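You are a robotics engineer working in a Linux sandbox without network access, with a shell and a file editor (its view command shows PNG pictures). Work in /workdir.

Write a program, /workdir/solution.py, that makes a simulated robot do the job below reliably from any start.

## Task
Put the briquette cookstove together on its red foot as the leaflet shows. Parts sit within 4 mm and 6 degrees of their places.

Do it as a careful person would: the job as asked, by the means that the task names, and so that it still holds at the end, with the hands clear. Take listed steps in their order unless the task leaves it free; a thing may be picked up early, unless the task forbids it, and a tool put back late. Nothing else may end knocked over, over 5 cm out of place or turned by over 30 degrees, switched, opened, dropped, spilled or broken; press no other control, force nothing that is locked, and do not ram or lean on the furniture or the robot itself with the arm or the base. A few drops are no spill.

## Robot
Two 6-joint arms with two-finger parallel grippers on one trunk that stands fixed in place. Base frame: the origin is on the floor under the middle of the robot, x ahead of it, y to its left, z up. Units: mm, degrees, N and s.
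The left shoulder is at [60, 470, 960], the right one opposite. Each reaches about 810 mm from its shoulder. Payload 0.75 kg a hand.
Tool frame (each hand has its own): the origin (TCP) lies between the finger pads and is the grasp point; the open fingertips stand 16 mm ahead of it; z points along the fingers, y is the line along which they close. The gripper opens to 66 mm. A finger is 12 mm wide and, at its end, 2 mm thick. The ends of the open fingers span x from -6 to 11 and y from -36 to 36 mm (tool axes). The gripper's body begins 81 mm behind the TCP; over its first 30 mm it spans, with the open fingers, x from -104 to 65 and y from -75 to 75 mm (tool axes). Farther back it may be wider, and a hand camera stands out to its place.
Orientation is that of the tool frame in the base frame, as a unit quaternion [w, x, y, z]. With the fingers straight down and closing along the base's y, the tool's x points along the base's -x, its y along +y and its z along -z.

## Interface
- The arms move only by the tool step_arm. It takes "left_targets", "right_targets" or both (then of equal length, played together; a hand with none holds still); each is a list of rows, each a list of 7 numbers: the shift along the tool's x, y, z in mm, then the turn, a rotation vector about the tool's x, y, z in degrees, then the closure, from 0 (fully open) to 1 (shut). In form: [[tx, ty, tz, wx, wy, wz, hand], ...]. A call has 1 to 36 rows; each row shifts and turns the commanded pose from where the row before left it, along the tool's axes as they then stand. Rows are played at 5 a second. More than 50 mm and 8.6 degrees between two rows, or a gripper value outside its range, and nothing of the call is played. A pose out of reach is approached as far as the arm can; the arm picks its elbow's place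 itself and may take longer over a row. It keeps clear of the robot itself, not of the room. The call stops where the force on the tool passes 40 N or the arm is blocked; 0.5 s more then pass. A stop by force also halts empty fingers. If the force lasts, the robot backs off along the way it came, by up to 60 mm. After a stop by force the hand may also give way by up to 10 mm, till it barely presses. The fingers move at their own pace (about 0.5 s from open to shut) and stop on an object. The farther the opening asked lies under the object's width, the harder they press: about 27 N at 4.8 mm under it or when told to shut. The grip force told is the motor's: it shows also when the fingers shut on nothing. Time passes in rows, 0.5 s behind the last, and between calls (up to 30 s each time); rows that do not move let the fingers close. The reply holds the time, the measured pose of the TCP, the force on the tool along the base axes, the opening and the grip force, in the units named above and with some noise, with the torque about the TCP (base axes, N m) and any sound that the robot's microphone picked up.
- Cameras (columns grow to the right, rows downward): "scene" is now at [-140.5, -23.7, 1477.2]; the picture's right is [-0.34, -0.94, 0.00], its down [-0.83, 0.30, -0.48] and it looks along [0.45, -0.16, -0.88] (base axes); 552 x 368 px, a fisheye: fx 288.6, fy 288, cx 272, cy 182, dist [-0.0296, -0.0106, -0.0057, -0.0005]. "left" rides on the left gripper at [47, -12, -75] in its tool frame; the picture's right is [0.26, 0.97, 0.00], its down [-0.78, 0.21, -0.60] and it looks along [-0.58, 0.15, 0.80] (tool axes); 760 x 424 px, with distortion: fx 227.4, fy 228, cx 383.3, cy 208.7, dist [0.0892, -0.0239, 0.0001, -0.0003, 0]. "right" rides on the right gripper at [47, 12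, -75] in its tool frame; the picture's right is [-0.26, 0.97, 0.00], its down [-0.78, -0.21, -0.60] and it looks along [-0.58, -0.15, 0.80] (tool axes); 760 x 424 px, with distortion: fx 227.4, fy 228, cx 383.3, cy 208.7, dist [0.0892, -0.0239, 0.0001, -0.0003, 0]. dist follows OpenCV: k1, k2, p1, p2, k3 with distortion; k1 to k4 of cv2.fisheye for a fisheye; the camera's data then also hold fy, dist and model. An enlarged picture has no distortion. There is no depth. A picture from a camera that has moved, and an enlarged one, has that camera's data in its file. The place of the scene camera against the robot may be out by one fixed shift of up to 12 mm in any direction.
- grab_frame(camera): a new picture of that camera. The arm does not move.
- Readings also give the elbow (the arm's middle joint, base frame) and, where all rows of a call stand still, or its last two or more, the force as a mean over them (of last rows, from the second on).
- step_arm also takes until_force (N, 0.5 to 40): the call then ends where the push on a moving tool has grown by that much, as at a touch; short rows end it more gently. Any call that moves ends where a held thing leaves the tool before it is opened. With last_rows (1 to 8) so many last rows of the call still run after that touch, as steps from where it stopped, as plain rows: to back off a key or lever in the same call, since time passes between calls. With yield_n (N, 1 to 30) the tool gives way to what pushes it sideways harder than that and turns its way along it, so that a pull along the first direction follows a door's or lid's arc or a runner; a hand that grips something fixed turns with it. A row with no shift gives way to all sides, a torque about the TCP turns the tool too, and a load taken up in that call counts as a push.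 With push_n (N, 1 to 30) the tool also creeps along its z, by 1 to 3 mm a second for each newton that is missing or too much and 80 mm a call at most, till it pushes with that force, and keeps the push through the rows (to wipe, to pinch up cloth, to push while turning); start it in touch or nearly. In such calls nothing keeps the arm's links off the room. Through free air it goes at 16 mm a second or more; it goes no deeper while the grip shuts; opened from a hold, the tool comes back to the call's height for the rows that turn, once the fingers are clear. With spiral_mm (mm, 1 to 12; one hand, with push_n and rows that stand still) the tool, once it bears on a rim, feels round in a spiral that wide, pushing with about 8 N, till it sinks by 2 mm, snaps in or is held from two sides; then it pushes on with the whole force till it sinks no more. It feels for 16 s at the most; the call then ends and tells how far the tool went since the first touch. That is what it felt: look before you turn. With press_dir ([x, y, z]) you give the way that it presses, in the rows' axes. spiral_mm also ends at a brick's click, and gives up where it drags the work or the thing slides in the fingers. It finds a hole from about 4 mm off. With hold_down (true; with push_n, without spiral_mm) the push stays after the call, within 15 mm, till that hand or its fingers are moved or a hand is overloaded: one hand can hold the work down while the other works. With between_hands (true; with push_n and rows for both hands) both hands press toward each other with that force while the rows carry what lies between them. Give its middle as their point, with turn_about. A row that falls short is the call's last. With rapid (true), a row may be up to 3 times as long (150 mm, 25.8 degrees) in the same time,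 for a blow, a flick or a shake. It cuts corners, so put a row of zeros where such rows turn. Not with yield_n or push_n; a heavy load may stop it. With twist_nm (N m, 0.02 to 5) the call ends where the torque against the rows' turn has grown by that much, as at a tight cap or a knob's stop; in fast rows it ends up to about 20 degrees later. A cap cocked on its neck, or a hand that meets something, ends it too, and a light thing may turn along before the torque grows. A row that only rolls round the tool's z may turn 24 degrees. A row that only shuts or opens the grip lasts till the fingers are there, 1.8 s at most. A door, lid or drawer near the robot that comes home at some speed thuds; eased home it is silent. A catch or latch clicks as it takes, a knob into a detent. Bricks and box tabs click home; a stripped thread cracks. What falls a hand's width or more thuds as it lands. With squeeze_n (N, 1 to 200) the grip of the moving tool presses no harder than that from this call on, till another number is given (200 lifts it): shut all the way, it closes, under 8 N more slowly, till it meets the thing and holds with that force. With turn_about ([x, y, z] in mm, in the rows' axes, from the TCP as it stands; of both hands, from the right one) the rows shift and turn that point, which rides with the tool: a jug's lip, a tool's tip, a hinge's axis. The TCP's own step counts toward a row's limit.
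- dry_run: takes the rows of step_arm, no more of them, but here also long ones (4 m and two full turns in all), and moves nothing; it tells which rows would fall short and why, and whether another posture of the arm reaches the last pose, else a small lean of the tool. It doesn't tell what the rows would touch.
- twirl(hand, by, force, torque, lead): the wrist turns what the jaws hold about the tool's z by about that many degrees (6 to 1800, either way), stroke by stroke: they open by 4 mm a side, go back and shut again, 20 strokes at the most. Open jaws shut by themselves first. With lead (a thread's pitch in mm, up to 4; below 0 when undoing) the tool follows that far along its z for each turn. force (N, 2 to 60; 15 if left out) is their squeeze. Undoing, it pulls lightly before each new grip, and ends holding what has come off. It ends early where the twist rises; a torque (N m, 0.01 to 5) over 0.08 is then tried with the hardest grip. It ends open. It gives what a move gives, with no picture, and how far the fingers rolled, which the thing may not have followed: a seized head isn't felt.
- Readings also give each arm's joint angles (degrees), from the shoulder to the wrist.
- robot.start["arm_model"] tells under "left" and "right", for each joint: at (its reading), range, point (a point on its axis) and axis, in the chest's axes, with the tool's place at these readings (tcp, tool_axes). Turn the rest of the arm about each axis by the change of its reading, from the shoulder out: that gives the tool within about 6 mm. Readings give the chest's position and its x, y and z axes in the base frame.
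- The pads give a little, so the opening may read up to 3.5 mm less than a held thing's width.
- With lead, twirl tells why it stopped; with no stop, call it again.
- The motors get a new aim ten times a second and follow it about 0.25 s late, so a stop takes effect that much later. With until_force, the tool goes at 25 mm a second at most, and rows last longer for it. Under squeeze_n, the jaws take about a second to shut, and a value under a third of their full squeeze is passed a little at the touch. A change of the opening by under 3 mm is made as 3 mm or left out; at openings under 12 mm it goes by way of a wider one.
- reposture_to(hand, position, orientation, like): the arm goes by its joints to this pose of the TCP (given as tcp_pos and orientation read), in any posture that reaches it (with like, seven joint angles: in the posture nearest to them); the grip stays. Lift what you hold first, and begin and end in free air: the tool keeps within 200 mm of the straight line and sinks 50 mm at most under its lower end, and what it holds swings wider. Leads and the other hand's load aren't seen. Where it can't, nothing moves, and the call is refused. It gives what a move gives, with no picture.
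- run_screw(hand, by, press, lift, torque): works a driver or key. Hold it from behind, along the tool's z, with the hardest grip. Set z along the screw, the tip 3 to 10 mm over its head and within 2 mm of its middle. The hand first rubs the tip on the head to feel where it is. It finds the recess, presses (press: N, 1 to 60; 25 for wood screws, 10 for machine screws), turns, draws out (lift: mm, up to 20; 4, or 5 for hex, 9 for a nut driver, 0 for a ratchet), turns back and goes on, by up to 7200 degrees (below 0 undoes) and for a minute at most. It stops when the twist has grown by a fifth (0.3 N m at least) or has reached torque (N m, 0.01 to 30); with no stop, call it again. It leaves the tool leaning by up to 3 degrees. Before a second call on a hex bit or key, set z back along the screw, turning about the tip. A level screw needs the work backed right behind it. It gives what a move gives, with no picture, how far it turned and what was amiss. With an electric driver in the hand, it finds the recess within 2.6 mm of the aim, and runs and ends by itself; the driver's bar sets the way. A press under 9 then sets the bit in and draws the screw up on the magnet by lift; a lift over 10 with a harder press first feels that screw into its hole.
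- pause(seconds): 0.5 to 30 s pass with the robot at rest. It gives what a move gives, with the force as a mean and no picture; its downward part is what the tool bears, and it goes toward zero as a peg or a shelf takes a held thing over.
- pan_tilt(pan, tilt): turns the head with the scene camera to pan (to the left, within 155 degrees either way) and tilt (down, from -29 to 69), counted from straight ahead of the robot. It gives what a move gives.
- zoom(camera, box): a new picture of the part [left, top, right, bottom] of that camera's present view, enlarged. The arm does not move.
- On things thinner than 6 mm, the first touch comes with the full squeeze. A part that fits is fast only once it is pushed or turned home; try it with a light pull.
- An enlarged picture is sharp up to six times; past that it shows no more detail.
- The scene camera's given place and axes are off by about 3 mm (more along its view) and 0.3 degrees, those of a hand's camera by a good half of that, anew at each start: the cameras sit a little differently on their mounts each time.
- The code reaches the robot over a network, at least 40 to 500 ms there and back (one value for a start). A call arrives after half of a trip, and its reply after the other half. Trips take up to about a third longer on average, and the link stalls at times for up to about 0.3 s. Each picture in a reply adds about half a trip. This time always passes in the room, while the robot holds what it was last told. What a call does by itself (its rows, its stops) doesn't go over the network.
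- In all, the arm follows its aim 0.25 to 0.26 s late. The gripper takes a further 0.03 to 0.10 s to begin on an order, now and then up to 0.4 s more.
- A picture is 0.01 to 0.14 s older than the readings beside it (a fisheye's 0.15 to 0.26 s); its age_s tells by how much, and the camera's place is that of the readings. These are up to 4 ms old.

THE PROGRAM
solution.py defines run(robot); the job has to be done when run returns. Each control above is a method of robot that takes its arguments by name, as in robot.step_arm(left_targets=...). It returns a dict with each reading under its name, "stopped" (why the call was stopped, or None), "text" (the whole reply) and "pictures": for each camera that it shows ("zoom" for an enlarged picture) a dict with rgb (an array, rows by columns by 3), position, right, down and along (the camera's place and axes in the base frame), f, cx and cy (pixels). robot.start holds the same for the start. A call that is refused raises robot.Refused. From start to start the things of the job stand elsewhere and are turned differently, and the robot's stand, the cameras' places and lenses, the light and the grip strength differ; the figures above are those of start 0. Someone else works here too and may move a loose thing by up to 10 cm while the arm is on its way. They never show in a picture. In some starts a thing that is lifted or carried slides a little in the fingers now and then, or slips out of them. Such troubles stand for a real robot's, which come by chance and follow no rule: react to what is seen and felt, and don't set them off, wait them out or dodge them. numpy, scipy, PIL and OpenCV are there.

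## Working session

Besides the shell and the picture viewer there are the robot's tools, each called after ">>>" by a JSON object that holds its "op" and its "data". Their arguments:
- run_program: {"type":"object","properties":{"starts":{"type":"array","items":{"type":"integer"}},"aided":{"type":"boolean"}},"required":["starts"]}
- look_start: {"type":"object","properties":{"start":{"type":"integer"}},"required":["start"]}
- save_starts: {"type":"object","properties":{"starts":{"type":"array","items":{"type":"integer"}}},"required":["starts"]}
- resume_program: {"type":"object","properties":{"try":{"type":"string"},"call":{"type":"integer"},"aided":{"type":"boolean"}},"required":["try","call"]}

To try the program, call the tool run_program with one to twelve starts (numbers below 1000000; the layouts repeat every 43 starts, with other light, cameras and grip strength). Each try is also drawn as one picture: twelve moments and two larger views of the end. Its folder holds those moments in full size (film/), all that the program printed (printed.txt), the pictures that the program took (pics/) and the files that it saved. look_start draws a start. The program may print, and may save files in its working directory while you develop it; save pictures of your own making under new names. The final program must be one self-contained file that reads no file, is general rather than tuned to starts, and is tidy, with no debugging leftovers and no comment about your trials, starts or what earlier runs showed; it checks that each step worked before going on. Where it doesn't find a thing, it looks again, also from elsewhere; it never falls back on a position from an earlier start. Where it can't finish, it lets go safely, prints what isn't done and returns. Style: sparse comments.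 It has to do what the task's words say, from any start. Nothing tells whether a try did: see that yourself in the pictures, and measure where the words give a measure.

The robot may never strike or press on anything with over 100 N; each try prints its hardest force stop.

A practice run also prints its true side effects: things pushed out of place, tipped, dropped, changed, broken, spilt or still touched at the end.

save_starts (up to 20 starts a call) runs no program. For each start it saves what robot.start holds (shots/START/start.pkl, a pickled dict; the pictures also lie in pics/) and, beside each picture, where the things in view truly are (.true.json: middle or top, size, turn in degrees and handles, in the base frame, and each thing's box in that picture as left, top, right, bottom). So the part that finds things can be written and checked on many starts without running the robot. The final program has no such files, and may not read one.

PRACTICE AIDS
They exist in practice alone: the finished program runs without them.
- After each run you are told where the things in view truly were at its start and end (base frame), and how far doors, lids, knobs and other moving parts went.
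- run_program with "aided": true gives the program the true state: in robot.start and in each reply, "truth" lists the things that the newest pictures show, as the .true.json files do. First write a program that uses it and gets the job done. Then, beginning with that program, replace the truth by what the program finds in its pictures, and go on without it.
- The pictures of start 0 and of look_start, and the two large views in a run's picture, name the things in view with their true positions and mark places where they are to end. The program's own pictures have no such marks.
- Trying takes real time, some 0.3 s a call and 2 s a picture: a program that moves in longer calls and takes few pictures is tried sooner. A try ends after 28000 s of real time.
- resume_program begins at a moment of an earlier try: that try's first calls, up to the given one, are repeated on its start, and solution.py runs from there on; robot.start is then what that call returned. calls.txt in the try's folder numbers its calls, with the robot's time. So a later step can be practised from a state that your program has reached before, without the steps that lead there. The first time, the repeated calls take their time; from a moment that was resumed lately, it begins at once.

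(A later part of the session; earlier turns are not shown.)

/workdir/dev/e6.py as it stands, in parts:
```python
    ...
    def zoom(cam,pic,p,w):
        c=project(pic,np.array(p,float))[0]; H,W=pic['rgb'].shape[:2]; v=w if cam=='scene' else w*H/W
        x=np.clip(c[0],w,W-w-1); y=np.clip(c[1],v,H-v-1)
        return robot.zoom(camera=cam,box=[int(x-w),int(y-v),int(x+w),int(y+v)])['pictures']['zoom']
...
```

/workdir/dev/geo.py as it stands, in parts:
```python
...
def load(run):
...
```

```bash
cd /workdir && cat src/a_geom.py src/b_shapes.py
```

```text
"""Assembles the ring briquette cookstove: all parts are located by fitting their edges in the cameras' pictures."""
from collections import namedtuple
from itertools import product

import cv2
import numpy as np
from scipy.spatial import ConvexHull
from scipy.spatial.transform import Rotation

TABLE = 740.0
UP = np.array([0.0, 0.0, 1.0])


# ---------------------------------------------------------------- geometry

def rotvec(v):
    return cv2.Rodrigues(np.asarray(v, float).reshape(3, 1))[0]


def turn_of(R):
    return Rotation.from_matrix(R).as_rotvec()


def rot_z(deg):
    c, s = np.cos(np.radians(deg)), np.sin(np.radians(deg))
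    return np.array([[c, -s, 0], [s, c, 0], [0, 0, 1.0]])


def rot_y(deg):
    c, s = np.cos(np.radians(deg)), np.sin(np.radians(deg))
    return np.array([[c, 0, s], [0, 1.0, 0], [-s, 0, c]])


def pose(R=None, p=(0, 0, 0)):
    T = np.eye(4)
    T[:3, 3] = p
    if R is not None:
        T[:3, :3] = R
    return T


def flat(x, y, z, yaw=0.0):
    return pose(rot_z(yaw), (x, y, z))


def inv(T):
    return pose(T[:3, :3].T, -T[:3, :3].T @ T[:3, 3])


def screw(d):
    return pose(rotvec(np.radians(d[3:])), d[:3])


def unscrew(T):
    return np.r_[T[:3, 3], np.degrees(turn_of(T[:3, :3]))]


def adjoint(T):
    R = T[:3, :3]
    return np.block([[R, np.radians(np.cross(T[:3, 3], R.T).T)], [np.zeros((3, 3)), R]])


def apply(T, P):
    return np.asarray(P, float) @ T[:3, :3].T + T[:3, 3]


def shifted(T, d):
    return pose(T[:3, :3], T[:3, 3] + d)


def yaw_of(T):
    return np.degrees(np.arctan2(T[1, 0] - T[0, 1], T[0, 0] + T[1, 1]))


def lean_of(T):
    return np.degrees(np.arccos(np.clip(T[2, 2], -1, 1)))


def bearing(d):
    return np.degrees(np.arctan2(d[1], d[0]))


def polar(r, deg, z=0.0):
    return np.array([r * np.cos(np.radians(deg)), r * np.sin(np.radians(deg)), z])


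def wrap(deg, period=360.0):
    return (deg + period / 2) % period - period / 2


def unit(v):
    return v / (np.linalg.norm(v, axis=-1, keepdims=True) + 1e-12)


def norm(v):
    return np.linalg.norm(v, axis=-1)


# ---------------------------------------------------------------- shapes of the parts

BARE, BLACK, RED, WOOD, CLAY, BRASS, STEEL, ROBOT = range(8)
# Brightness, red over green and green over blue of each material, as logarithms against the table's.
TINT = np.array([[0, 0, 0], [-1.2, -0.07, -0.2], [-0.85, 0.55, -0.15], [-0.4, 0.2, 0.25], [-0.3, 0.2, 0.08],
                 [-0.5, 0.2, 0.6], [-0.15, -0.03, -0.1], [-1.4, -0.07, -0.2]])
CHANNELS = np.array([1.0, 1.6, 1.3])


class Shape:
    """Solids (tubes along z, convex blocks) with the edges that a camera can see on them."""

    def __init__(self, material):
        self.material = material
        self.tubes, self.blocks, self.rings, self.lines, self.walls = [], [], [], [], []
        self.corners = np.zeros((0, 3))

    def tube(self, outer, inner, z0, z1, at=(0, 0), material=None, rings=None, wall=True):
        self.tubes.append((at[0], at[1], outer, inner, z0, z1, self.material if material is None else material))
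        if rings is None:
            rings = [(outer, z0), (outer, z1)] + ([(inner, z1)] if inner else [])
        self.rings += [(at[0], at[1], r, z) for r, z in rings]
        if wall:
            self.walls.append((at[0], at[1], outer, z0, z1))
        return self.enclose([polar(outer * 1.05, a, z) + [at[0], at[1], 0] for a in range(0, 360, 30) for z in (z0, z1)])

    def block(self, points):
        planes = np.unique(ConvexHull(points).equations.round(4), axis=0)
        self.blocks.append((planes, self.material))
        return self.enclose(points)

    def box(self, size, z0, z1, T=np.eye(4)):
        x, y = size[0] / 2, size[1] / 2
        low, high = (apply(T, [(x, y, z), (-x, y, z), (-x, -y, z), (x, -y, z)]) for z in (z0, z1))
        self.lines += list(zip(low, high))
        return self.loop(low).loop(high).block(np.vstack([low, high]))

    def slot(self, size, z, T):
        x, y = size[0] / 2, size[1] / 2
        return self.loop(apply(T, [(x, y, z), (-x, y, z), (-x, -y, z), (x, -y, z)]))

    def loop(self, points):
        points = np.array(points, float)
        self.lines += list(zip(points, np.roll(points, 1, 0)))
        return self

    def enclose(self, points):
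        self.corners = np.vstack([self.corners, points])
        self.centre = (self.corners.min(0) + self.corners.max(0)) / 2
        self.radius = norm(self.corners - self.centre).max()
        self.height = self.corners[:, 2].max()
        return self

    def edges(self, eye, gap):
        """Points along the edges and outlines as seen from eye, their tangents, and which edge each lies on."""
        P, D = [], []
        for x, y, r, z in self.rings:
            n = max(10, int(2 * np.pi * r / gap))
            a = (np.arange(n) + 0.5) * 2 * np.pi / n
            P.append(np.c_[x + r * np.cos(a), y + r * np.sin(a), np.full(n, z)])
            D.append(np.c_[-np.sin(a), np.cos(a), np.zeros(n)])
        lines = list(self.lines)
        for x, y, r, z0, z1 in self.walls:
            d = eye[:2] - (x, y)
            if norm(d) > r * 1.02:
                for side in (1, -1):
                    p = polar(r, bearing(d) + side * np.degrees(np.arccos(r / norm(d)))) + [x, y, 0]
                    lines.append((p + z0 * UP, p + z1 * UP))
        for a, b in lines:
            n = max(1, int(norm(b - a) / gap))
            P.append(a + (b - a) * ((np.arange(n) + 0.5) / n)[:, None])
            D.append(np.tile(unit(b - a), (n, 1)))
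        return np.vstack(P), np.vstack(D), np.repeat(np.arange(len(P)), [len(p) for p in P])

    def cast(self, eye, rays, grow=0.0):
        """Where along each ray it first meets the shape (grown by so much), and the material there."""
        best, what = np.full(len(rays), np.inf), np.zeros(len(rays), int)

        def meet(t0, t1, material):
            t = np.where((t0 < t1) & (t0 > 0), t0, np.inf)
            what[t < best] = material
            np.minimum(best, t, out=best)

        dz = np.where(np.abs(rays[:, 2]) < 1e-9, 1e-9, rays[:, 2])
        aa = rays[:, 0] ** 2 + rays[:, 1] ** 2 + 1e-12
        for x, y, outer, inner, z0, z1, material in self.tubes:
            o = eye[:2] - (x, y)
            mid = -(rays[:, :2] @ o) / aa
            miss = o @ o - mid ** 2 * aa
            half = np.sqrt(np.maximum((outer + grow) ** 2 - miss, 0) / aa)
            za, zb = (z0 - grow - eye[2]) / dz, (z1 + grow - eye[2]) / dz
            t0, t1 = np.maximum(np.minimum(za, zb), mid - half), np.minimum(np.maximum(za, zb), mid + half)
            if inner > max(grow, 0):
                hole = np.sqrt(np.maximum((inner - grow) ** 2 - miss, 0) / aa)
                meet(t0, np.minimum(t1, mid - hole), material)
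                t0 = np.maximum(t0, mid + hole)
            meet(t0, t1, material)
        for planes, material in self.blocks:
            slope = rays @ planes[:, :3].T
            slope[np.abs(slope) < 1e-9] = 1e-9
            t = (grow - planes[:, 3] - planes[:, :3] @ eye) / slope
            meet(np.where(slope < 0, t, -np.inf).max(1), np.where(slope > 0, t, np.inf).min(1), material)
        return best, what

    def distance(self, P):
        best = np.full(len(P), np.inf)
        for x, y, outer, inner, z0, z1, _ in self.tubes:
            r = np.hypot(P[:, 0] - x, P[:, 1] - y)
            a = np.maximum(r - outer, inner - r) if inner else r - outer
            b = np.maximum(z0 - P[:, 2], P[:, 2] - z1)
            best = np.minimum(best, np.where((a > 0) & (b > 0), np.hypot(a, b), np.maximum(a, b)))
        for planes, _ in self.blocks:
            best = np.minimum(best, (P @ planes[:, :3].T + planes[:, 3]).max(1))
        return best

    def skin(self, gap):
        """Points spread over the surface."""
        axes = [np.arange(a - gap / 4, b + gap, gap) for a, b in zip(self.corners.min(0), self.corners.max(0))]
        P = np.stack(np.meshgrid(*axes), -1).reshape(-1, 3)
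        P = P[np.abs(self.distance(P)) < 0.6 * gap]
        for _ in range(3):
            d = self.distance(P)
            P = P - d[:, None] * unit(np.stack([self.distance(P + 0.01 * e) - d for e in np.eye(3)], 1))
        return P


THIRDS = (0, 120, 240)
SOCKET_RADIUS, SLOT_RADIUS, RACK_PITCH = 60.2, 40.0, 48.0


def make_shapes():
    foot = Shape(RED).tube(80, 0, 0, 15, rings=[(80, 0), (80, 13.3)])
    foot.tube(34.1, 30.3, 15, 17.6, material=BLACK, rings=[(34.1, 15.3), (34.1, 17.4), (30.3, 16.7), (30.3, 15.3)], wall=False)
    grate = Shape(BLACK).tube(52, 0, 0, 5, wall=False).tube(45, 39.5, 15, 18, rings=[], wall=False)
    grate.tube(46.4, 38.1, 5, 15.7, rings=[(46.4, 5), (46.4, 15.7), (38.1, 15.4), (38.1, 5)])
    ring = Shape(BLACK).tube(45.6, 40, 0, 8.5, rings=[(45.6, 0)], wall=False)
    ring.tube(56, 18, 8.5, 13.1, rings=[(56, 8.5), (56, 13.1)]).tube(22, 18, 13.1, 31)
    for a in THIRDS:
        at = polar(SOCKET_RADIUS, a)
        foot.tube(11, 6.3, 15, 32, at, BLACK, rings=[(11, 15.3), (11, 32), (6.1, 31.3)])
        grate.tube(11.4, 4.7, 0, 4.6, at)
        T = pose(rot_z(a), polar(SLOT_RADIUS, a))
        ring.box((26.6, 12.4), 13.1, 26, T).slot((22.5, 6.4), 25.3, T)
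    rest = Shape(STEEL)
    half = [(10.1, 0), (10.1, 18.5), (21, 30.3), (21, 39.7)]
    outline = np.array(half + [(-x, z) for x, z in half[::-1]])
    faces = [np.c_[outline[:, 0], np.full(8, y), outline[:, 1]] for y in (-3, 3)]
    rest.loop(faces[0]).loop(faces[1]).lines.extend(zip(*faces))
    rest.block(np.vstack([f[1:7] for f in faces])).block(np.vstack([f[[0, 1, 6, 7]] for f in faces]))
    pillar = Shape(BRASS).tube(5.8, 0, 0, 50.7).tube(3.7, 0, 50.7, 62.3, rings=[])
    pillar.tube(2.6, 0, 62.3, 64, rings=[(2.5, 64)], wall=False)
    block = Shape(WOOD).box((55, 150), 0, 26)
    holder = Shape(WOOD).box((55, 150), 0, 10)
    for k in (-1, 0, 1):
        block.rings.append((0, k * RACK_PITCH, 7, 26))
        holder.box((32, 17.5), 10, 22, flat(0, k * RACK_PITCH, 0))
    shapes = dict(
        foot=foot, grate=grate, ring=ring, rest=rest, block=block, holder=holder,
        cup=Shape(STEEL).tube(29, 26.2, 0, 22).tube(27, 0, 0, 3, rings=[], wall=False),
        pillar=pillar,
        liner=Shape(CLAY).tube(37, 29, 0, 72),
        jacket=Shape(STEEL).tube(50, 47, 0, 100))
    for shape in shapes.values():
        shape.points = shape.skin(np.clip(shape.radius / 9, 4, 8))
    return shapes


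def section(z, x0, x1, y0, y1):
    return [(x, y, z) for x in (x0, x1) for y in (y0, y1)]


def make_finger(side):
    cuts = [section(16, -3, 6.5, 0, 2.5), section(-30, -21, 22, 3, 27), section(-50, -30, 33, 4, 33),
            section(-59, -30, 33, 5, 33), section(-60, -23, 24, 5, 31), section(-81, -23, 24, 5, 31)]
    tip, stem = (np.vstack(group) * [1, side, 1] for group in (cuts[:2], cuts[1:4]))
    finger = Shape(ROBOT).block(tip).block(stem).block(np.vstack(cuts[4:]) * [1, side, 1])
    finger.points = np.vstack([tip, Shape(ROBOT).block(tip).skin(4), Shape(ROBOT).block(stem).skin(9)])
    return finger


def make_palm(side):
    palm = Shape(ROBOT)
    for z0, z1, *rest in ((-81, -113, -24, 24, -78, 78), (-113, -220, -30, 30, -30, 30), (-88, -140, -106, -58, -23, 23),
                          (-115, -145, -60, -30, -15, 15), (-72, -100, 42, 67, *sorted((-side * 2, -side * 26)))):
        palm.block(np.array(section(z0, *rest) + section(z1, *rest)))
    palm.points = np.vstack([palm.corners, palm.skin(16)])
    return palm


def make_link(length, radius):
    link = Shape(ROBOT).tube(radius, 0, -20, length + 20)
    link.points = link.skin(30)
    return link
```

```bash
cd /workdir && cat src/c_vision.py src/d_table.py dev/hook.py dev/ls.py
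```

```text
# ---------------------------------------------------------------- pictures and pose fitting

class Node:
    """A frame that rides on its parent, with or without a shape."""

    def __init__(self, name, T=np.eye(4), parent=None, shape=None, margin=0.0):
        self.name, self.T, self.parent, self.shape, self.margin = name, T.copy(), parent, shape, margin
        self.at = None

    def world(self):
        return self.parent.world() @ self.T if self.parent else self.T

    def rides_on(self, other):
        return self is other or (self.parent is not None and self.parent.rides_on(other))

    def nudge(self, d):
        self.T = self.T @ screw(d)


class Belief:
    """The joint covariance of all that is estimated. A frame counts six: mm and degrees about its own axes."""

    def __init__(self):
        self.cov, self.items = np.zeros((0, 0)), []

    def add(self, item, spread):
        item.at = slice(len(self.cov), len(self.cov) + len(spread))
        self.cov = np.pad(self.cov, (0, len(spread)))
        self.items.append(item)
        self.loosen(item, spread)
        return item

    def loosen(self, item, spread, frame=None):
        root = np.diag(spread) if frame is None else adjoint(inv(item.world()) @ frame) * spread
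        self.cov[item.at, item.at] += root @ root.T

    def reset(self, node, T, parent, spread):
        node.T, node.parent = T.copy(), parent
        self.cov[node.at] = self.cov[:, node.at] = 0
        self.loosen(node, spread)

    def twist(self, node, frame):
        """How the node moves with each estimated quantity, told in the given frame."""
        G = np.zeros((6, len(self.cov)))
        while node:
            if node.at:
                G[:, node.at] += adjoint(inv(frame) @ node.world())
            node = node.parent
        return G

    def between(self, node, other, frame=None):
        frame = node.world() if frame is None else frame
        return self.twist(node, frame) - self.twist(other, frame)

    def spread(self, node, other):
        G = self.between(node, other)
        return np.sqrt(np.maximum(np.diag(G @ self.cov @ G.T), 0))

    def replace(self, node, G):
        self.cov[node.at] = G @ self.cov
        self.cov[:, node.at] = self.cov @ G.T

    def attach(self, node, parent):
        self.replace(node, self.between(node, parent))
        node.T, node.parent = inv(parent.world()) @ node.world() if parent else node.world(), parent

    def state(self):
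        return [dict(vars(item)) for item in self.items]

    def restore(self, state):
        for item, values in zip(self.items, state):
            vars(item).update(values)

    def nudge(self, x):
        for item in self.items:
            item.nudge(x[item.at])


def camera_pose(pic):
    u, _, v = np.linalg.svd(np.c_[pic['right'], pic['down'], pic['along']])
    return pose(u @ v, pic['position'])


class View:
    """A picture and the frame of the camera that took it."""

    def __init__(self, pic, camera):
        self.pic, self.camera, self.f = pic, camera, pic['f']
        self.size = np.array(pic['rgb'].shape[1::-1])
        c = np.log(cv2.GaussianBlur(pic['rgb'].astype(np.float32), (0, 0), 0.7) + 14)
        self.tint = np.dstack([c.mean(2), c[..., 0] - c[..., 1], c[..., 1] - c[..., 2]]) * np.float32(CHANNELS)
        self.blurs = {}

    def blurred(self, blur):
        if blur not in self.blurs:
            self.blurs[blur] = cv2.GaussianBlur(self.tint, (0, 0), 0.7 * blur)
        return self.blurs[blur]

    def pixels(self, X):
        pic = self.pic
        z = np.maximum(X[..., 2], 1e-3)
        a, b = X[..., 0] / z, X[..., 1] / z
        if pic.get('model') == 'fisheye':
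            r = np.hypot(a, b) + 1e-9
            t = np.arctan(r)
            g = t * np.polyval([*pic['dist'][::-1], 1], t * t) / r
            a, b = a * g, b * g
        elif 'dist' in pic:
            k1, k2, p1, p2, k3 = pic['dist']
            r2 = np.minimum(a * a + b * b, 3.6)
            g = 1 + k1 * r2 + k2 * r2 ** 2 + k3 * r2 ** 3
            a, b = a * g + 2 * p1 * a * b + p2 * (r2 + 2 * a * a), b * g + p1 * (r2 + 2 * b * b) + 2 * p2 * a * b
        return np.stack([pic['cx'] + self.f * a, pic['cy'] + pic.get('fy', self.f) * b], -1)

    def project(self, P):
        return self.pixels(apply(inv(self.camera.world()), P))

    def inside(self, uv, border=3):
        return ((uv > border) & (uv < self.size - 1 - border)).all(-1)

    def sample(self, uv, image=None):
        uv = uv.astype(np.float32)
        return cv2.remap(self.tint if image is None else image, uv[..., 0], uv[..., 1], cv2.INTER_LINEAR,
                         borderMode=cv2.BORDER_REPLICATE)


def first_hit(bodies, eye, rays, grow):
    best, what, who = np.full(len(rays), np.inf), np.zeros(len(rays), int), np.full(len(rays), None)
    for body in bodies:
        T = inv(body.world())
        o, d = apply(T, eye), rays @ T[:3, :3].T
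        to = body.shape.centre - o
        near = np.flatnonzero(to @ to - np.maximum(d @ to, 0) ** 2 < (body.shape.radius + body.margin + 1) ** 2)
        if len(near):
            t, material = body.shape.cast(o, d[near], body.margin or grow)
            nearer = t < best[near]
            best[near[nearer]], what[near[nearer]], who[near[nearer]] = t[nearer], material[nearer], body
    return best, what, who


class Trace:
    """The edge points of one body that a view should show, with the change of colour expected across each."""

    def __init__(self, view, body, others, count=260):
        self.view, self.body = view, body
        W, C, shape = body.world(), view.camera.world(), body.shape
        eye = C[:3, 3]
        self.scale = view.f / max(apply(inv(C), apply(W, shape.centre))[2], 0.5 * norm(apply(W, shape.centre) - eye))
        P, D, edge = shape.edges(apply(inv(W), eye), max(3.0 / self.scale, shape.radius * 12 / count))
        X, along = apply(W, P), D @ W[:3, :3].T
        rays, depth = unit(X - eye), norm(X - eye)
        across = np.cross(rays, along)
        keep = view.inside(view.project(X)) & (rays @ C[:3, 2] > 0.4) & (norm(across) > 0.25)
        P, D, edge, X, rays, depth, across = (a[keep] for a in (P, D, edge, X, rays, depth, unit(across)))
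        keep = first_hit(others, eye, rays, -0.35)[0] > depth - 0.5
        P, D, edge, X, depth, across = (a[keep] for a in (P, D, edge, X, depth, across))
        step = across * max(0.9, 1.2 / self.scale)
        sides = [first_hit(others, eye, unit(X + s * step - eye), 0.0) for s in (1, -1)]
        keep = np.all([(t > depth - np.where(who == body, 24, 7)) & (m != ROBOT) for t, m, who in sides], 0)
        ma, mb = sides[0][1], sides[1][1]
        self.P, self.D, self.edge, self.across = P[keep], D[keep], edge[keep], (across @ W[:3, :3])[keep]
        ma, mb = ma[keep], mb[keep]
        change = (TINT[ma] - TINT[mb]) * CHANNELS
        self.signed = (norm(change) > 0.3) & ((ma != STEEL) & (mb != STEEL) | (norm(change) > 0.9))
        self.change = unit(change)
        self.outline = (ma != mb) | (shape.material == STEEL)
        self.place()

    def place(self):
        T = inv(self.view.camera.world()) @ self.body.world()
        self.X = apply(T, self.P)
        self.uv = self.view.pixels(self.X)
        self.t = unit(self.view.pixels(apply(T, self.P + 0.2 * self.D)) - self.uv)
        n = self.t[:, ::-1] * (1, -1)
        side = self.view.pixels(apply(T, self.P + 0.2 * self.across)) - self.uv
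        self.n = n * np.where((n * side).sum(1) < 0, -1, 1)[:, None]

    def jacobian(self):
        """How each point moves in the picture as the body shifts and turns."""
        R = self.view.camera.world()[:3, :3].T @ self.body.world()[:3, :3]
        slope = np.stack([self.view.pixels(self.X + 0.1 * e) - self.uv for e in R.T], 2) * 10
        return np.concatenate([slope, np.radians(np.cross(self.P[:, None], slope))], 2)

    def agreement(self, uv, blur):
        """For each of several placings of the points, how much of an edge the blurred picture has there."""
        d, image = self.n[:, None] * 1.2 * blur, self.view.blurred(blur)
        r = self.response(self.view.sample(uv + d, image) - self.view.sample(uv - d, image))
        return np.where(self.outline, 1.0, 0.4) @ np.tanh(r / np.where(self.signed, 0.3, 0.15)[:, None])

    def response(self, g):
        signed = np.einsum('n...c,nc->n...', g, self.change)
        shape = (-1,) + (1,) * (signed.ndim - 1)
        return np.where(self.signed.reshape(shape), signed, norm(g))

    def match(self, reach):
        """Finds the picture's edge along each normal, within reach pixels."""
        self.place()
        n = int(np.ceil(reach)) + 2
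        s = np.arange(-n, n + 1.0)
        uv = self.uv[:, None] + s[:, None] * self.n[:, None]
        profile = sum(self.view.sample(uv + k * self.t[:, None]) for k in (-1.5, 0, 1.5)) / 3
        r = self.response(profile[:, 2:] - profile[:, :-2])
        a, b, c, s = r[:, :-2], r[:, 1:-1], r[:, 2:], s[2:-2]
        worth = np.where((b >= a) & (b > c), np.sqrt(np.clip(b, 0, 0.6)), 0) * np.exp(-0.7 * (s / reach) ** 2)
        k = worth.argmax(1)
        i = np.arange(len(k))
        a, b, c = a[i, k], b[i, k], c[i, k]
        self.offset = s[k] + np.clip((a - c) / (2 * np.minimum(a - 2 * b + c, -1e-6)), -0.5, 0.5)
        self.strength = np.clip((b - 0.03) / 0.12, 0, 1) * (worth[i, k] > 0)
        self.found = self.uv + self.offset[:, None] * self.n

    def support(self, tolerance=0.9):
        """How many of the outline points have an edge close by, and how many there are."""
        close = max(1.2, tolerance * self.scale)
        self.match(close)
        good = (np.abs(self.offset) < close) & (self.strength > 0.15)
        return (good & self.outline).sum(), self.outline.sum()


def traces_of(views, bodies, others, count=260):
    traces = []
    for view in views:
        C = view.camera.world()
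        for body in bodies:
            X = apply(inv(C) @ body.world(), body.shape.centre)
            slack = view.f * body.shape.radius / max(X[2], 1)
            if X[2] > 10 and view.inside(view.pixels(X), -slack):
                traces.append(Trace(view, body, others, count))
    return [t for t in traces if len(t.P) >= 4]


class Fit:
    """Moves what is believed, as far as its covariance allows, until the bodies' edges lie on those in the views."""

    def __init__(self, belief, views, bodies, others):
        self.belief, self.views, self.bodies, self.others = belief, views, bodies, others
        size, axes = np.linalg.eigh(belief.cov)
        self.root = axes[:, size > 1e-8] * np.sqrt(size[size > 1e-8])
        self.before = belief.state()
        self.x = np.zeros(self.root.shape[1])
        self.H = np.eye(len(self.x))
        self.traces, self.merit = [], 0.0

    def undo(self):
        self.after = self.belief.state()
        self.belief.restore(self.before)

    def redo(self):
        self.belief.restore(self.after)
        return self

    def keep(self):
        self.belief.cov = self.root @ np.linalg.solve(self.H, self.root.T)
        return self

    def move(self, dx):
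        self.x = self.x + dx
        self.belief.nudge(self.root @ dx)

    def trace(self, count):
        self.traces = traces_of(self.views, self.bodies, self.others, count)
        for t in self.traces:
            t.G = self.belief.between(t.body, t.view.camera) @ self.root

    def step(self, reach):
        H, g = np.eye(len(self.x)), -self.x
        for t in self.traces:
            t.place()
            r = ((t.found - t.uv) * t.n).sum(1)
            gate = max(0.7 + reach / 3, 0.7 * reach * t.scale)
            noise = np.hypot(0.5, 0.25 * t.scale) * np.sqrt(1 + len(r) / 40)
            w = t.strength * np.where(t.outline, 1, 0.5) / (1 + (r / gate) ** 2) ** 2 / noise ** 2
            J = np.einsum('nik,ni->nk', t.jacobian(), t.n)
            known = J.T @ (J * w[:, None])
            damp = t.G.T @ np.linalg.inv(np.eye(6) + known * 0.12 ** 2)
            H, g = H + damp @ known @ t.G, g + damp @ J.T @ (w * r)
        self.H = H
        self.move(np.linalg.solve(H, g))

    def search(self, tries=2500):
        """A wide search over what is believed possible, from blurred to sharp."""
        self.trace(90)
        if not self.traces:
            return self
        rng = np.random.default_rng(0)
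        Js = [t.jacobian() @ t.G for t in self.traces]
        count = sum(len(J) for J in Js)
        size, axes = np.linalg.eigh(sum(np.einsum('nik,nil->kl', J, J) for J in Js) / count)
        axes = axes[:, size > min(0.5, 0.1 * size.max())]
        Js = [J @ axes for J in Js]
        swing = {v: np.sqrt(np.concatenate([(J ** 2).sum((1, 2)) for t, J in zip(self.traces, Js) if t.view is v]).mean())
                 for v in {t.view for t in self.traces}}
        x = rng.normal(size=(tries, axes.shape[1])) * 1.3
        x[0] = 0
        for level in (0.16, 0.11, 0.075, 0.05, 0.03):
            score, H = 0, np.eye(x.shape[1])
            for t, J in zip(self.traces, Js):
                blur = max(1, round(level * swing[t.view]))
                score = score + t.agreement((t.uv[..., None] + J @ x.T).transpose(0, 2, 1), blur) / count
                H += np.einsum('nik,nil->kl', J, J) * 3 / (count * blur ** 2)
            best = x[np.argsort(0.003 * (x ** 2).sum(1) - score)[:tries // 60]]
            x = np.repeat(best, 24, 0)
            x = np.vstack([best, x + rng.multivariate_normal(0 * x[0], np.linalg.inv(H), len(x))])
        self.move(axes @ x[0])
        return self

    def refine(self, reaches=(4, 2.5, 1.5, 1)):
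        """Reaches are in mm at the body."""
        for reach in reaches:
            self.trace(260)
            for _ in range(2):
                for t in self.traces:
                    t.match(max(1.6 + reach / 2, reach * t.scale))
                self.step(reach)
                self.step(reach)
        return self

    def support(self, body=None, view=None):
        """The share of the outline that the pictures confirm, and the number of points behind it."""
        counts = [t.support() for t in self.traces if body in (None, t.body) and view in (None, t.view)]
        good, total = np.sum(counts, 0) if counts else (0, 0)
        return good / max(total, 1), total


# ---------------------------------------------------------------- finding things on the table

class TableMap:
    """The scene camera's picture laid flat on the table, as differences from the bare table's colour."""
    CELL = 4.0

    def __init__(self, view):
        self.view = view
        self.xy = np.stack(np.meshgrid(np.arange(160, 860, self.CELL), np.arange(-760, 760, self.CELL), indexing='ij'), -1)
        x, y = self.xy.transpose(2, 0, 1)
        tint = self.layer(0)
        middle = (x > 380) & (x < 720) & (np.abs(y) < 560)
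        terms = np.stack([(x / 500) ** i * (y / 500) ** j for i in range(3) for j in range(3 - i)], -1)
        self.bare = np.median(tint[middle], 0)
        for limit in (0.25, 0.15, 0.1):
            clean = middle & (norm(tint - self.bare) < limit)
            self.bare = terms @ np.linalg.lstsq(terms[clean], tint[clean], rcond=None)[0]
        self.clear = norm(tint - self.bare) < 0.25
        self.edge = x[(self.clear[:, np.abs(y[0]) < 450].mean(1) > 0.5).argmax(), 0] + 8

    def is_bare(self, spot, radius):
        return self.clear[norm(self.xy - spot) < radius].mean() > 0.9

    def layer(self, height):
        return self.view.sample(self.view.project(np.dstack([self.xy, np.full(self.xy.shape[:2], TABLE + height)])))

    def spots(self, material, radius, height, count):
        """The likeliest places of a thing of that colour and size."""
        change = (self.layer(height) - self.bare).astype(np.float32)
        change[self.xy[..., 0] < self.edge] = 0
        differs = np.minimum(norm(change) / 0.3, 1)
        n = int(radius / self.CELL) + 6
        r = np.hypot(*np.mgrid[-n:n + 1, -n:n + 1]) * self.CELL
        disc, around = r <= radius, (r > radius + 8) & (r < radius + 22)
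        colour = cv2.filter2D(change, -1, disc / disc.sum())
        score = cv2.filter2D(differs, -1, disc / disc.sum() - 0.6 * around / around.sum())
        wanted = TINT[material] * CHANNELS
        score -= 0.3 * norm(colour - wanted) / norm(wanted).clip(0.7)
        found = []
        for _ in range(count):
            spot = self.xy[np.unravel_index(score.argmax(), score.shape)]
            score[norm(self.xy - spot) < max(radius, 30)] = -np.inf
            found.append(spot)
        return found


# ---- development hooks
import time, pickle, traceback
from PIL import Image
np.set_printoptions(suppress=True, linewidth=200, precision=1)
LOG = dict(n=0, calls=0, clock=0, t0=time.time())
def note(*a):
    with open('log.txt', 'a') as f:
        print('%3d %4.0f' % (LOG['calls'], LOG['clock']), *[round(float(x), 2) if isinstance(x, (float, np.floating)) else x for x in a], file=f)
def _draw(view, traces):
    im = np.ascontiguousarray((255 * (view.pic['rgb'] / 255.) ** .7).astype(np.uint8))
    for t in traces:
        if t.view is not view: continue
        t.support()
        for p, o, s, ol in zip(t.uv, t.offset, t.strength, t.outline):
            good = abs(o) < max(1.2, .9 * t.scale) and s > .15
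            c = ((0, 255, 0) if ol else (0, 200, 255)) if good else ((255, 0, 0) if ol else (255, 0, 255))
            cv2.circle(im, tuple(np.round(p * 16).astype(int)), 14, c, -1, cv2.LINE_AA, 4)
    return im[::-1, ::-1] if view.size[0] == 760 else im
_fit = Bench.fit
def _logged_fit(self, views, focus, *a, **k):
    before = [[inv(v.camera.world()) @ b.world() for v in views] for b in focus]
    doubt = [round(float(self.doubt(focus[0], v.camera)), 1) for v in views]
    t0 = time.process_time()
    f = _fit(self, views, focus, *a, **k)
    LOG['n'] += 1
    ims = [_draw(v, f.traces) for v in views]; H = max(i.shape[0] for i in ims)
    Image.fromarray(np.hstack([np.pad(i, ((0, H - i.shape[0]), (0, 0), (0, 0))) for i in ims])).save('look%03d.jpg' % LOG['n'], quality=88)
    txt = ''
    for b, T0 in zip(focus, before):
        for v, T in zip(views, T0):
            s, n = f.support(b, v); d = unscrew(inv(T) @ inv(v.camera.world()) @ b.world())
            txt += '|%s %.2f/%d d%.1f,%.1f' % (v.camera.name[0], s, n, norm(d[:3]), norm(d[3:]))
    note('   look%03d' % LOG['n'], '+'.join(b.name for b in focus), doubt, txt, 'all %.2f' % f.support()[0])
    return f
Bench.fit = _logged_fit
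_play = Arm.play
PLAYS = []
def _logged_play(self, way, *a, **k):
    q0, h0, lag = self.q.copy(), self.heading.copy(), self.lag.copy()
    out = _play(self, way, *a, **k)
    PLAYS.append((self.name, LOG['calls'], q0, h0, lag, way[-1], self.heading.copy(), self.q.copy(), True, self.force))
    return out
Arm.play = _logged_play
class _Robot:
    def __init__(s, r): s._r = r; s.start = r.start; s.Refused = r.Refused
    def __getattr__(s, k):
        def call(**kw):
            out = getattr(s._r, k)(**kw); LOG['calls'] += 1; LOG['clock'] = out.get('clock', LOG['clock'])
            if out.get('stopped'): note('STOPPED', out['stopped'])
            extra = [l for l in out.get('text', '').split('\n') if l.split(':')[0] not in out and k == 'step_arm']
            if extra and extra != LOG.get('extra'): note('TEXT', extra)
            if k == 'step_arm': LOG['extra'] = extra
            return out
        return call
_init = Bench.__init__
def _keep(self, robot):
    LOG['job'] = self; _init(self, robot)
Bench.__init__ = _keep
_run = run
def run(robot):
    try:
        _run(_Robot(robot))
    except Exception:
        note(traceback.format_exc()); print('EXC', traceback.format_exc().strip().split('\n')[-1])
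    job = LOG['job']; pickle.dump(PLAYS, open('plays.pkl', 'wb'))
    for a in job.arms: note(a.name, a.error, unscrew(inv(a.mount) @ a.camera.T), a.lag)
    for p in job.parts: note(p.name, unscrew(p.world()))
    note('real', time.time() - LOG['t0'], 'cpu', time.process_time())
import sys,numpy as np
from PIL import Image
run=sys.argv[1]; ims=[np.array(Image.open(f'/workdir/runs/{run}/look{int(n):03d}.jpg')) for n in sys.argv[2:]]
W=max(1520,max(i.shape[1] for i in ims)); rows=[]; cur=[]
for i in ims:
    if sum(c.shape[1] for c in cur)+i.shape[1]>W: rows.append(cur); cur=[]
    cur.append(i)
rows.append(cur); out=[]
for r in rows:
    H=max(i.shape[0] for i in r); a=np.hstack([np.pad(i,((0,H-i.shape[0]),(0,0),(0,0))) for i in r]); out.append(np.pad(a,((0,0),(0,W-a.shape[1]),(0,0))))
Image.fromarray(np.vstack(out)).save('/workdir/pics/a.png')
```

```bash
cd /workdir; ls runs; ls runs/012_start18 | head -20; sed -n 170,215p runs/012_start18/log.txt
```

```text
003_start4
004_start4
005_start4
006_start4
007_start10
008_start12
008_start4
008_start8
009_start0
009_start5
010_start1
010_start10
011_start1
011_start28
012_start0
012_start1
012_start18
012_start4
calls.txt
film
film.png
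log.txt
look001.jpg
look002.jpg
look003.jpg
look004.jpg
look005.jpg
look006.jpg
look007.jpg
look008.jpg
look009.jpg
look010.jpg
look011.jpg
look012.jpg
look013.jpg
look014.jpg
look015.jpg
look016.jpg
338  391 align [ 0.1  0.7 19.4]
339  393    down [-0.1  0.1 16.9] [-7.   9.6  0.7]
340  394    down [-0.2 -0.8 14.2] [ 1.7 -3.2  2.9]
341  395    down [-0.2 -0.8 12. ] [-1.9  3.   2.3]
342  396    down [-0.1 -0.6  9.5] [-3.3  5.5  2.7]
343  397    down [-0.3 -0.   6.1] [-3.6  4.8  2.5]
344  398    down [-0.4 -0.3  3.5] [-1.  -0.6  3.5]
345  399    down [-0.4 -0.4  0.3] [-0.8 -1.3  7.7]
347  399    look072 pillar+foot [5.8, 6.0] |l 1.00/10 d0.2,0.1|r 1.00/16 d0.4,0.1|l 0.98/60 d0.2,0.1|r 0.95/111 d0.2,0.0 all 0.97
347  399 align [-0.3  0.6  0.3]
352  405    look073 pillar [4.9, 4.6] |l 0.96/76 d1.0,0.5|r 0.97/73 d0.6,0.5 all 0.95
352  405    look074 pillar [4.9, 4.6] |l 0.96/76 d0.4,0.4|r 0.97/73 d0.2,0.4 all 0.95
352  405 released [ 0.3 -0.4  0.1 -0.3 -0.4 -0. ] [np.float64(0.96), np.float64(0.96)]
355  405 plan left grate 1.85 width 8.3 low 7.5 tilt 27.0
357  412    look075 grate [6.2] |l 0.95/60 d2.2,0.1 all 0.95
360  414    look076 grate [1.7] |l 0.97/59 d0.2,0.1 all 0.97
363  418 at grip [-0.9 -0.7  0.3]
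366  422    look077 grate [9.3] |l 1.00/44 d1.1,2.9 all 1.00
366  422 held [-1.1  0.3  0.2  0.5 -0.8  2.7] 8.6
368  432 STOPPED stopped in row 6 (left hand): the arm was blocked; the commanded pose is now the measured one
368  432 TROUBLE the left arm was stopped in row 6 (left hand): the arm was blocked; the commanded pose is now the measured one
370  434 STOPPED stopped in row 4 (left hand): the force on the tool passed its limit at 40 N (the readings are from after the stop); the commanded pose is now the measured one
370  434 TROUBLE the left arm was stopped in row 4 (left hand): the force on the tool passed its limit at 40 N (the readings are from after the stop); the commanded pose is now the measured one
382  458    look078 grate+foot [1.9, 4.7] |l 0.60/43 d0.6,0.6|r 0.10/92 d2.6,0.8|l 0.90/39 d1.8,0.2|r 0.95/104 d1.3,0.5 all 0.82
382  458    look079 grate+foot [19.9, 24.8] |l 0.82/44 d2.2,8.1|r 0.24/95 d4.7,7.2|l 0.89/35 d1.9,0.3|r 0.95/102 d1.3,0.7 all 0.85
382  458 TROUBLE the grate is not seen where it should be
393  485    look080 grate+foot [19.9, 20.5] |l 0.90/48 d3.0,15.2|r 0.96/95 d4.0,15.0|l 0.84/44 d1.5,0.0|r 0.76/148 d1.6,0.2 all 0.85
393  485 align [-5.5 -2.8 28.1]
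393  485 TROUBLE a place is out of the left arm's reach
402  506    look081 grate [2.8] |l 0.98/53 d0.3,0.3 all 0.98
404  509    down [-0.5 -1.3  6.1] [ 2.7 -1.9 -1.2]
405  510    down [-0.7  0.6  2.6] [-8.7  2.7 -0.4]
406  511    down [0.2 0.3 2. ] [-12.7   5.    2.8]
407  512    down [ 2.4 -0.3  1.1] [ 2.3 -0.1  7.7]
408  514    down [ 2.4 -0.2  1.1] [ 9.3 -2.1  8.3]
409  515    down [ 2.3 -0.2  1.1] [0.7 1.2 6.2]
413  519    look082 grate [9.1] |l 0.97/77 d4.0,0.2 all 0.97
416  519 plan left grate 0.86 width 8.3 low 7.5 tilt 18.0
418  528    look083 grate [6.4] |l 0.99/120 d0.6,0.3 all 0.99
422  532    look084 grate [1.6] |l 1.00/110 d0.3,0.0 all 1.00
424  535 at grip [-0.2 -0.6  1.1]
427  538    look085 grate [9.3] |l 1.00/84 d0.7,0.3 all 1.00
427  538 held [ 0.1 -0.4  1.   0.2 -0.1 -0. ] 8.1
431  548    look086 grate+foot [1.9, 4.4] |l 0.95/82 d0.1,0.2|r 0.87/84 d1.6,0.4|l 0.96/79 d1.0,0.1|r 0.93/126 d0.6,0.2 all 0.92
431  548 align [-3.3  5.4 37.1]
436  553    look087 grate+foot [1.7, 2.3] |l 0.89/76 d0.0,0.0|r 0.98/85 d0.3,0.1|l 0.91/80 d0.5,0.1|r 0.94/128 d0.1,0.0 all 0.95
```

```bash
cd /workdir && ls runs/012_start18/film runs/012_start18/pics | head -40; sed -n 364,385p runs/012_start18/calls.txt | cut -c1-300; grep -n "TEXT" runs/012_*/log.txt | head
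```

```text
runs/012_start18/film:
00_0s.png
01_31s.png
02_81s.png
03_116s.png
04_162s.png
05_260s.png
06_355s.png
07_499s.png
08_557s.png
09_651s.png
10_800s.png
11_902s.png

runs/012_start18/pics:
000_left.json
000_left.png
000_right.json
000_right.png
000_scene.json
000_scene.png
006_scene.json
006_scene.png
007_scene.json
007_scene.png
008_zoom.json
008_zoom.png
009_zoom.json
009_zoom.png
010_zoom.json
010_zoom.png
011_zoom.json
011_zoom.png
012_zoom.json
012_zoom.png
013_zoom.json
013_zoom.png
014_zoom.json
014_zoom.png
015_zoom.json
364 420.0 s step_arm
365 422.1 s step_arm
366 422.3 s zoom
367 429.7 s step_arm
368 431.5 s step_arm
369 432.7 s step_arm
370 434.0 s step_arm
371 435.2 s step_arm
372 439.9 s step_arm
373 445.4 s step_arm
374 445.6 s grab_frame
375 445.9 s zoom
376 446.2 s zoom
377 446.4 s zoom
378 447.0 s zoom
379 452.7 s step_arm
380 458.0 s step_arm
381 458.2 s zoom
382 458.4 s zoom
383 461.6 s step_arm
384 467.0 s step_arm
385 472.5 s step_arm
```

View /workdir/runs/012_start18/film.png

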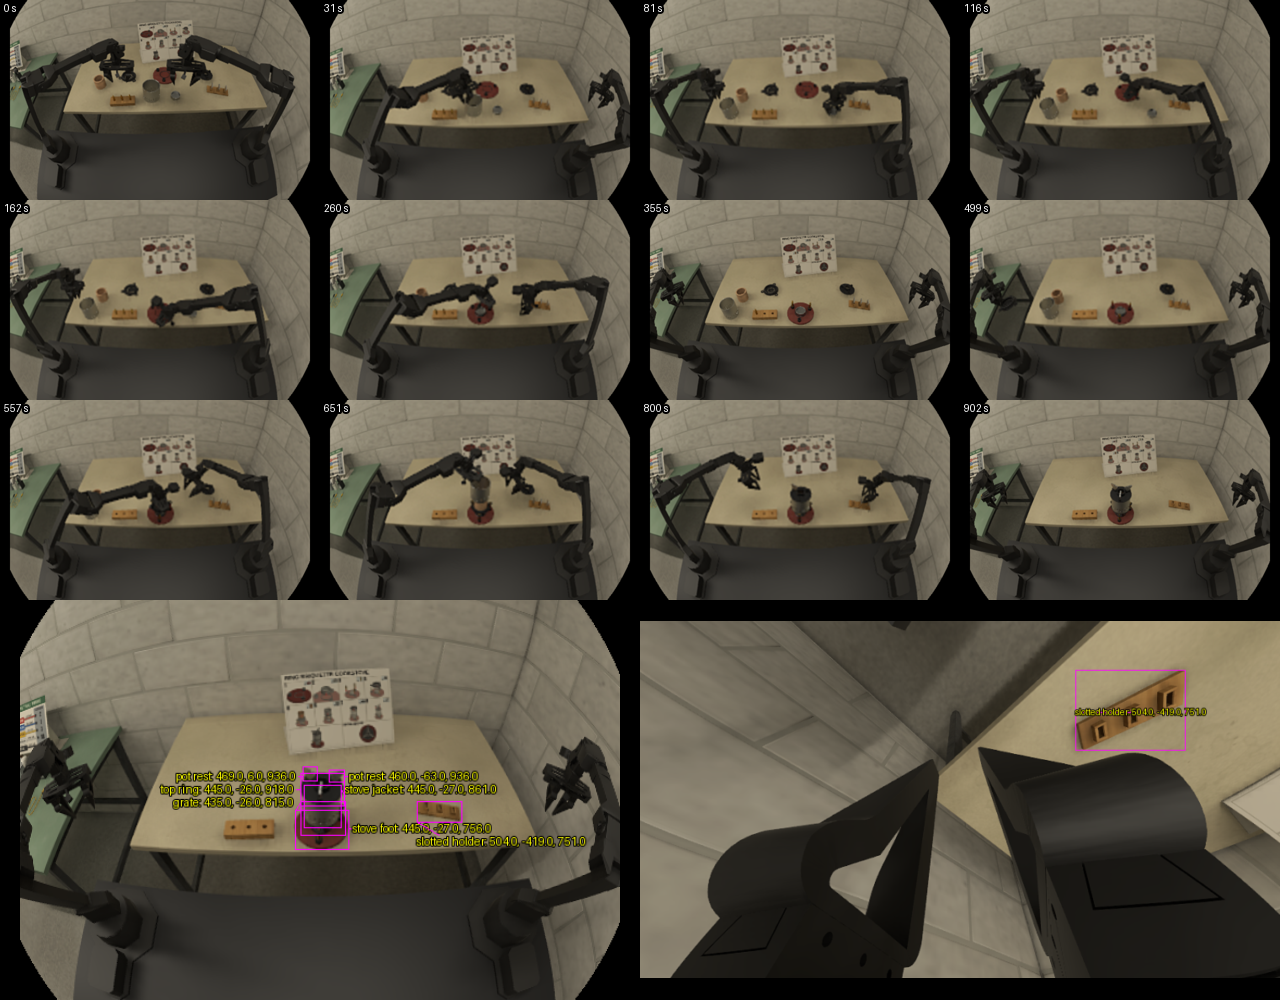

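```bash
cd /workdir && cp -r src bak/src_012 && cat > solution.py <<'EOF'
import numpy as np
def run(robot):
    s = robot.start
    print(s['text'][:1500])
    robot.grab_frame(camera='scene')
    robot.grab_frame(camera='left')
    robot.grab_frame(camera='right')
    robot.zoom(camera='scene', box=[100, 80, 340, 320])
EOF
python - <<'EOF'
import pickle, numpy as np
np.set_printoptions(suppress=True, precision=1, linewidth=200)
P = pickle.load(open('/workdir/runs/012_start18/plays.pkl','rb'))
for p in P:
    if 360 <= p[1] <= 381: print(p[0], p[1], p[2], '->', p[5], 'got', p[7], p[9])
EOF
```

```text
left 361 [-22.7  56.   56.2   1.5  42.4 -11. ] -> [-22.8  57.4  55.9   1.8  41.1 -11.2] got [-22.7  57.7  55.2   1.3  41.6 -10.6] [-10.2   4.1   3.2]
left 362 [-22.7  57.7  55.2   1.3  41.6 -10.6] -> [-22.8  58.2  55.8   1.9  40.4 -11.3] got [-23.   58.3  55.2   2.2  40.8 -11.5] [2.6 0.6 3.2]
left 363 [-23.   58.3  55.2   2.2  40.8 -11.5] -> [-22.8  58.6  55.7   2.   40.  -11.4] got [-23.   58.4  56.1   2.4  39.8 -11.9] [0.1 0.2 4.2]
left 365 [-22.9  58.4  55.9   1.9  40.  -11.6] -> [-22.9  54.4  55.9   1.5  44.1 -11.1] got [-22.9  55.8  55.9   1.7  44.1 -10.9] [ 4.1 -1.2 -9.2]
right 367 [ 26.8  14.6 119.4  21.   43.1 -76.9] -> [ 64.8  18.4 108.  -17.3  46.4  53.7] got [ 65.1  18.6 108.1 -18.3  46.4  54.3] [-3.4 -8.3 -0.2]
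left 369 [-23.   54.9  53.1   0.8  54.1  -9.2] -> [-23.   54.9  53.1   0.8  54.1  -9.2] got [-22.8  54.9  53.2   1.2  53.7  -9.6] [ 9.1 -4.4 -2.4]
left 371 [-18.4  53.7  60.2   0.9  54.9  -9.4] -> [-18.4  53.7  60.2   0.9  54.9  -9.4] got [-18.8  54.   59.7   1.2  54.6  -9.8] [-2.8  1.3 -1.7]
left 372 [-18.8  54.   59.7   1.2  54.6  -9.8] -> [ 27.6 -19.1 115.7  -3.3  84.4  -1.5] got [ 28.5 -20.5 117.8  -4.5  82.3  -0.4] [ 8.   3.6 -1.8]
right 373 [ 65.1  18.6 108.1 -18.3  46.4  54.3] -> [-29.5 -19.1 115.8  -0.6  86.2  -4.4] got [-31.2 -19.  115.4   0.8  85.9  -6. ] [ 7.4 -3.2  1.7]
right 379 [-31.2 -19.  115.4   0.8  85.9  -6. ] -> [ 64.8  18.3 108.1 -17.3  46.3  53.8] got [ 65.8  17.5 109.1 -18.5  46.6  55. ] [-2.9 -6.4  1.5]
left 380 [ 28.5 -20.5 117.8  -4.5  82.3  -0.4] -> [-44.2  47.8  54.9 -14.8  54.3  23.6] got [-45.1  51.   52.1 -12.2  55.   22.4] [-13.1  13.   -1.5]
```

>>> {"op": "resume_program", "data": {"try": "012_start18", "call": 368}}

```text
start 18: the program ran to its end; ended at 433 s after 4 calls; force stops 0; side effects: cs grate is still touched; picture: runs/013_start18/film.png
truly, at the start (base frame, mm): stove foot middle [645.0, -75.0, 756.0], turned 81.0 degrees; ash cup middle [463.0, -130.0, 751.0], turned 150.0 degrees; pillar middle [426.0, 235.0, 778.0], turned -88.0 degrees; pillar middle [428.0, 187.0, 778.0], turned -88.0 degrees; pillar middle [430.0, 139.0, 778.0], turned -88.0 degrees; grate middle [656.0, 171.0, 749.0], turned -106.0 degrees; clay liner middle [570.0, 359.0, 776.0], turned 79.0 degrees; stove jacket middle [470.0, 15.0, 790.0], turned 113.0 degrees; top ring middle [649.0, -362.0, 755.0], turned 94.0 degrees; pot rest middle [504.0, -419.0, 770.0], turned -103.0 degrees; pot rest middle [493.0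, -466.0, 770.0], turned -103.0 degrees; pillar block middle [428.0, 187.0, 753.0], turned -88.0 degrees; slotted holder middle [504.0, -419.0, 751.0], turned -103.0 degrees
truly, at the end (base frame, mm): stove foot middle [445.0, -27.0, 756.0], turned 83.0 degrees; ash cup middle [444.0, -27.0, 765.0], turned 158.0 degrees; pillar middle [386.0, -19.0, 786.0], turned -97.0 degrees; pillar middle [482.0, 21.0, 786.0], turned -52.0 degrees; pillar middle [468.0, -83.0, 786.0], turned -158.0 degrees; grate middle [634.0, 182.0, 784.0], turned -110.0 degrees; clay liner middle [570.0, 359.0, 776.0], turned 79.0 degrees; stove jacket middle [443.0, 413.0, 790.0], turned 82.0 degrees; top ring middle [649.0, -362.0, 755.0], turned 94.0 degrees; pot rest middle [504.0, -419.0, 770.0], turned -103.0 degrees; pot rest middle [493.0, -466.0, 770.0], turned -103.0 degrees; pillar block middle [428.0, 187.0, 753.0], turned -88.0 degrees; slotted holder middle [504.0, -419.0, 751.0], turned -103.0 degrees; leaflet middle [914.0, -104.0, 873.0], turned -79.0 degrees
clock: 431.5
left_tcp_pos: [637.5, 227.3, 801.1]
left_orientation: [0.15, 0.122, 0.98, -0.037]
left_wrist_force: [2.2, -0.1, -1.4]
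left_moment: [0.15, 0.2, -0.02]
left_opening: 8.6
left_gripper_force: 29.7
left_joint angles: [23.0, 55.0, 0.0, 53.0, -0.8, 54.3, 9.1]
left_elbow: [318.0, 361.0, 1083.0]
right_tcp_pos: [278.7, -106.8, 854.0]
right_orientation: [0.135, -0.195, 0.971, -0.01]
right_wrist_force: [0.2, 0.0, -0.1]
right_moment: [0.12, -0.04, 0.02]
right_opening: 66.0
right_gripper_force: 0.1
right_joint angles: [65.1, 18.6, 0.0, 108.0, -18.2, 46.5, 54.1]
right_elbow: [124.0, -332.0, 1224.8]
left joints allow a turn about the tool's z of: [180.0, -160.0]
chest position: [0.2, -0.1, 960.0]
chest axes: [[1.0, 0.0, -0.0001], [0.0, 1.0, -0.0001], [0.0001, 0.0001, 1.0]]
head pan, tilt: [-0.1, 48.1]
stops so far: 1
stopped in row 6 (left hand): the arm was blocked; the commanded pose is now the measured one
```

```bash
cd /workdir && ls runs/013_start18 runs/013_start18/pics && ls bak && head -5 solution.py
```

```text
runs/013_start18:
calls.txt
film
film.png
pics
printed.txt
solution.py

runs/013_start18/pics:
411_scene.json
411_scene.png
412_left.json
412_left.png
413_right.json
413_right.png
414_zoom.json
414_zoom.png
src_011
src_012
import numpy as np
def run(robot):
    s = robot.start
    print(s['text'][:1500])
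    robot.grab_frame(camera='scene')
```

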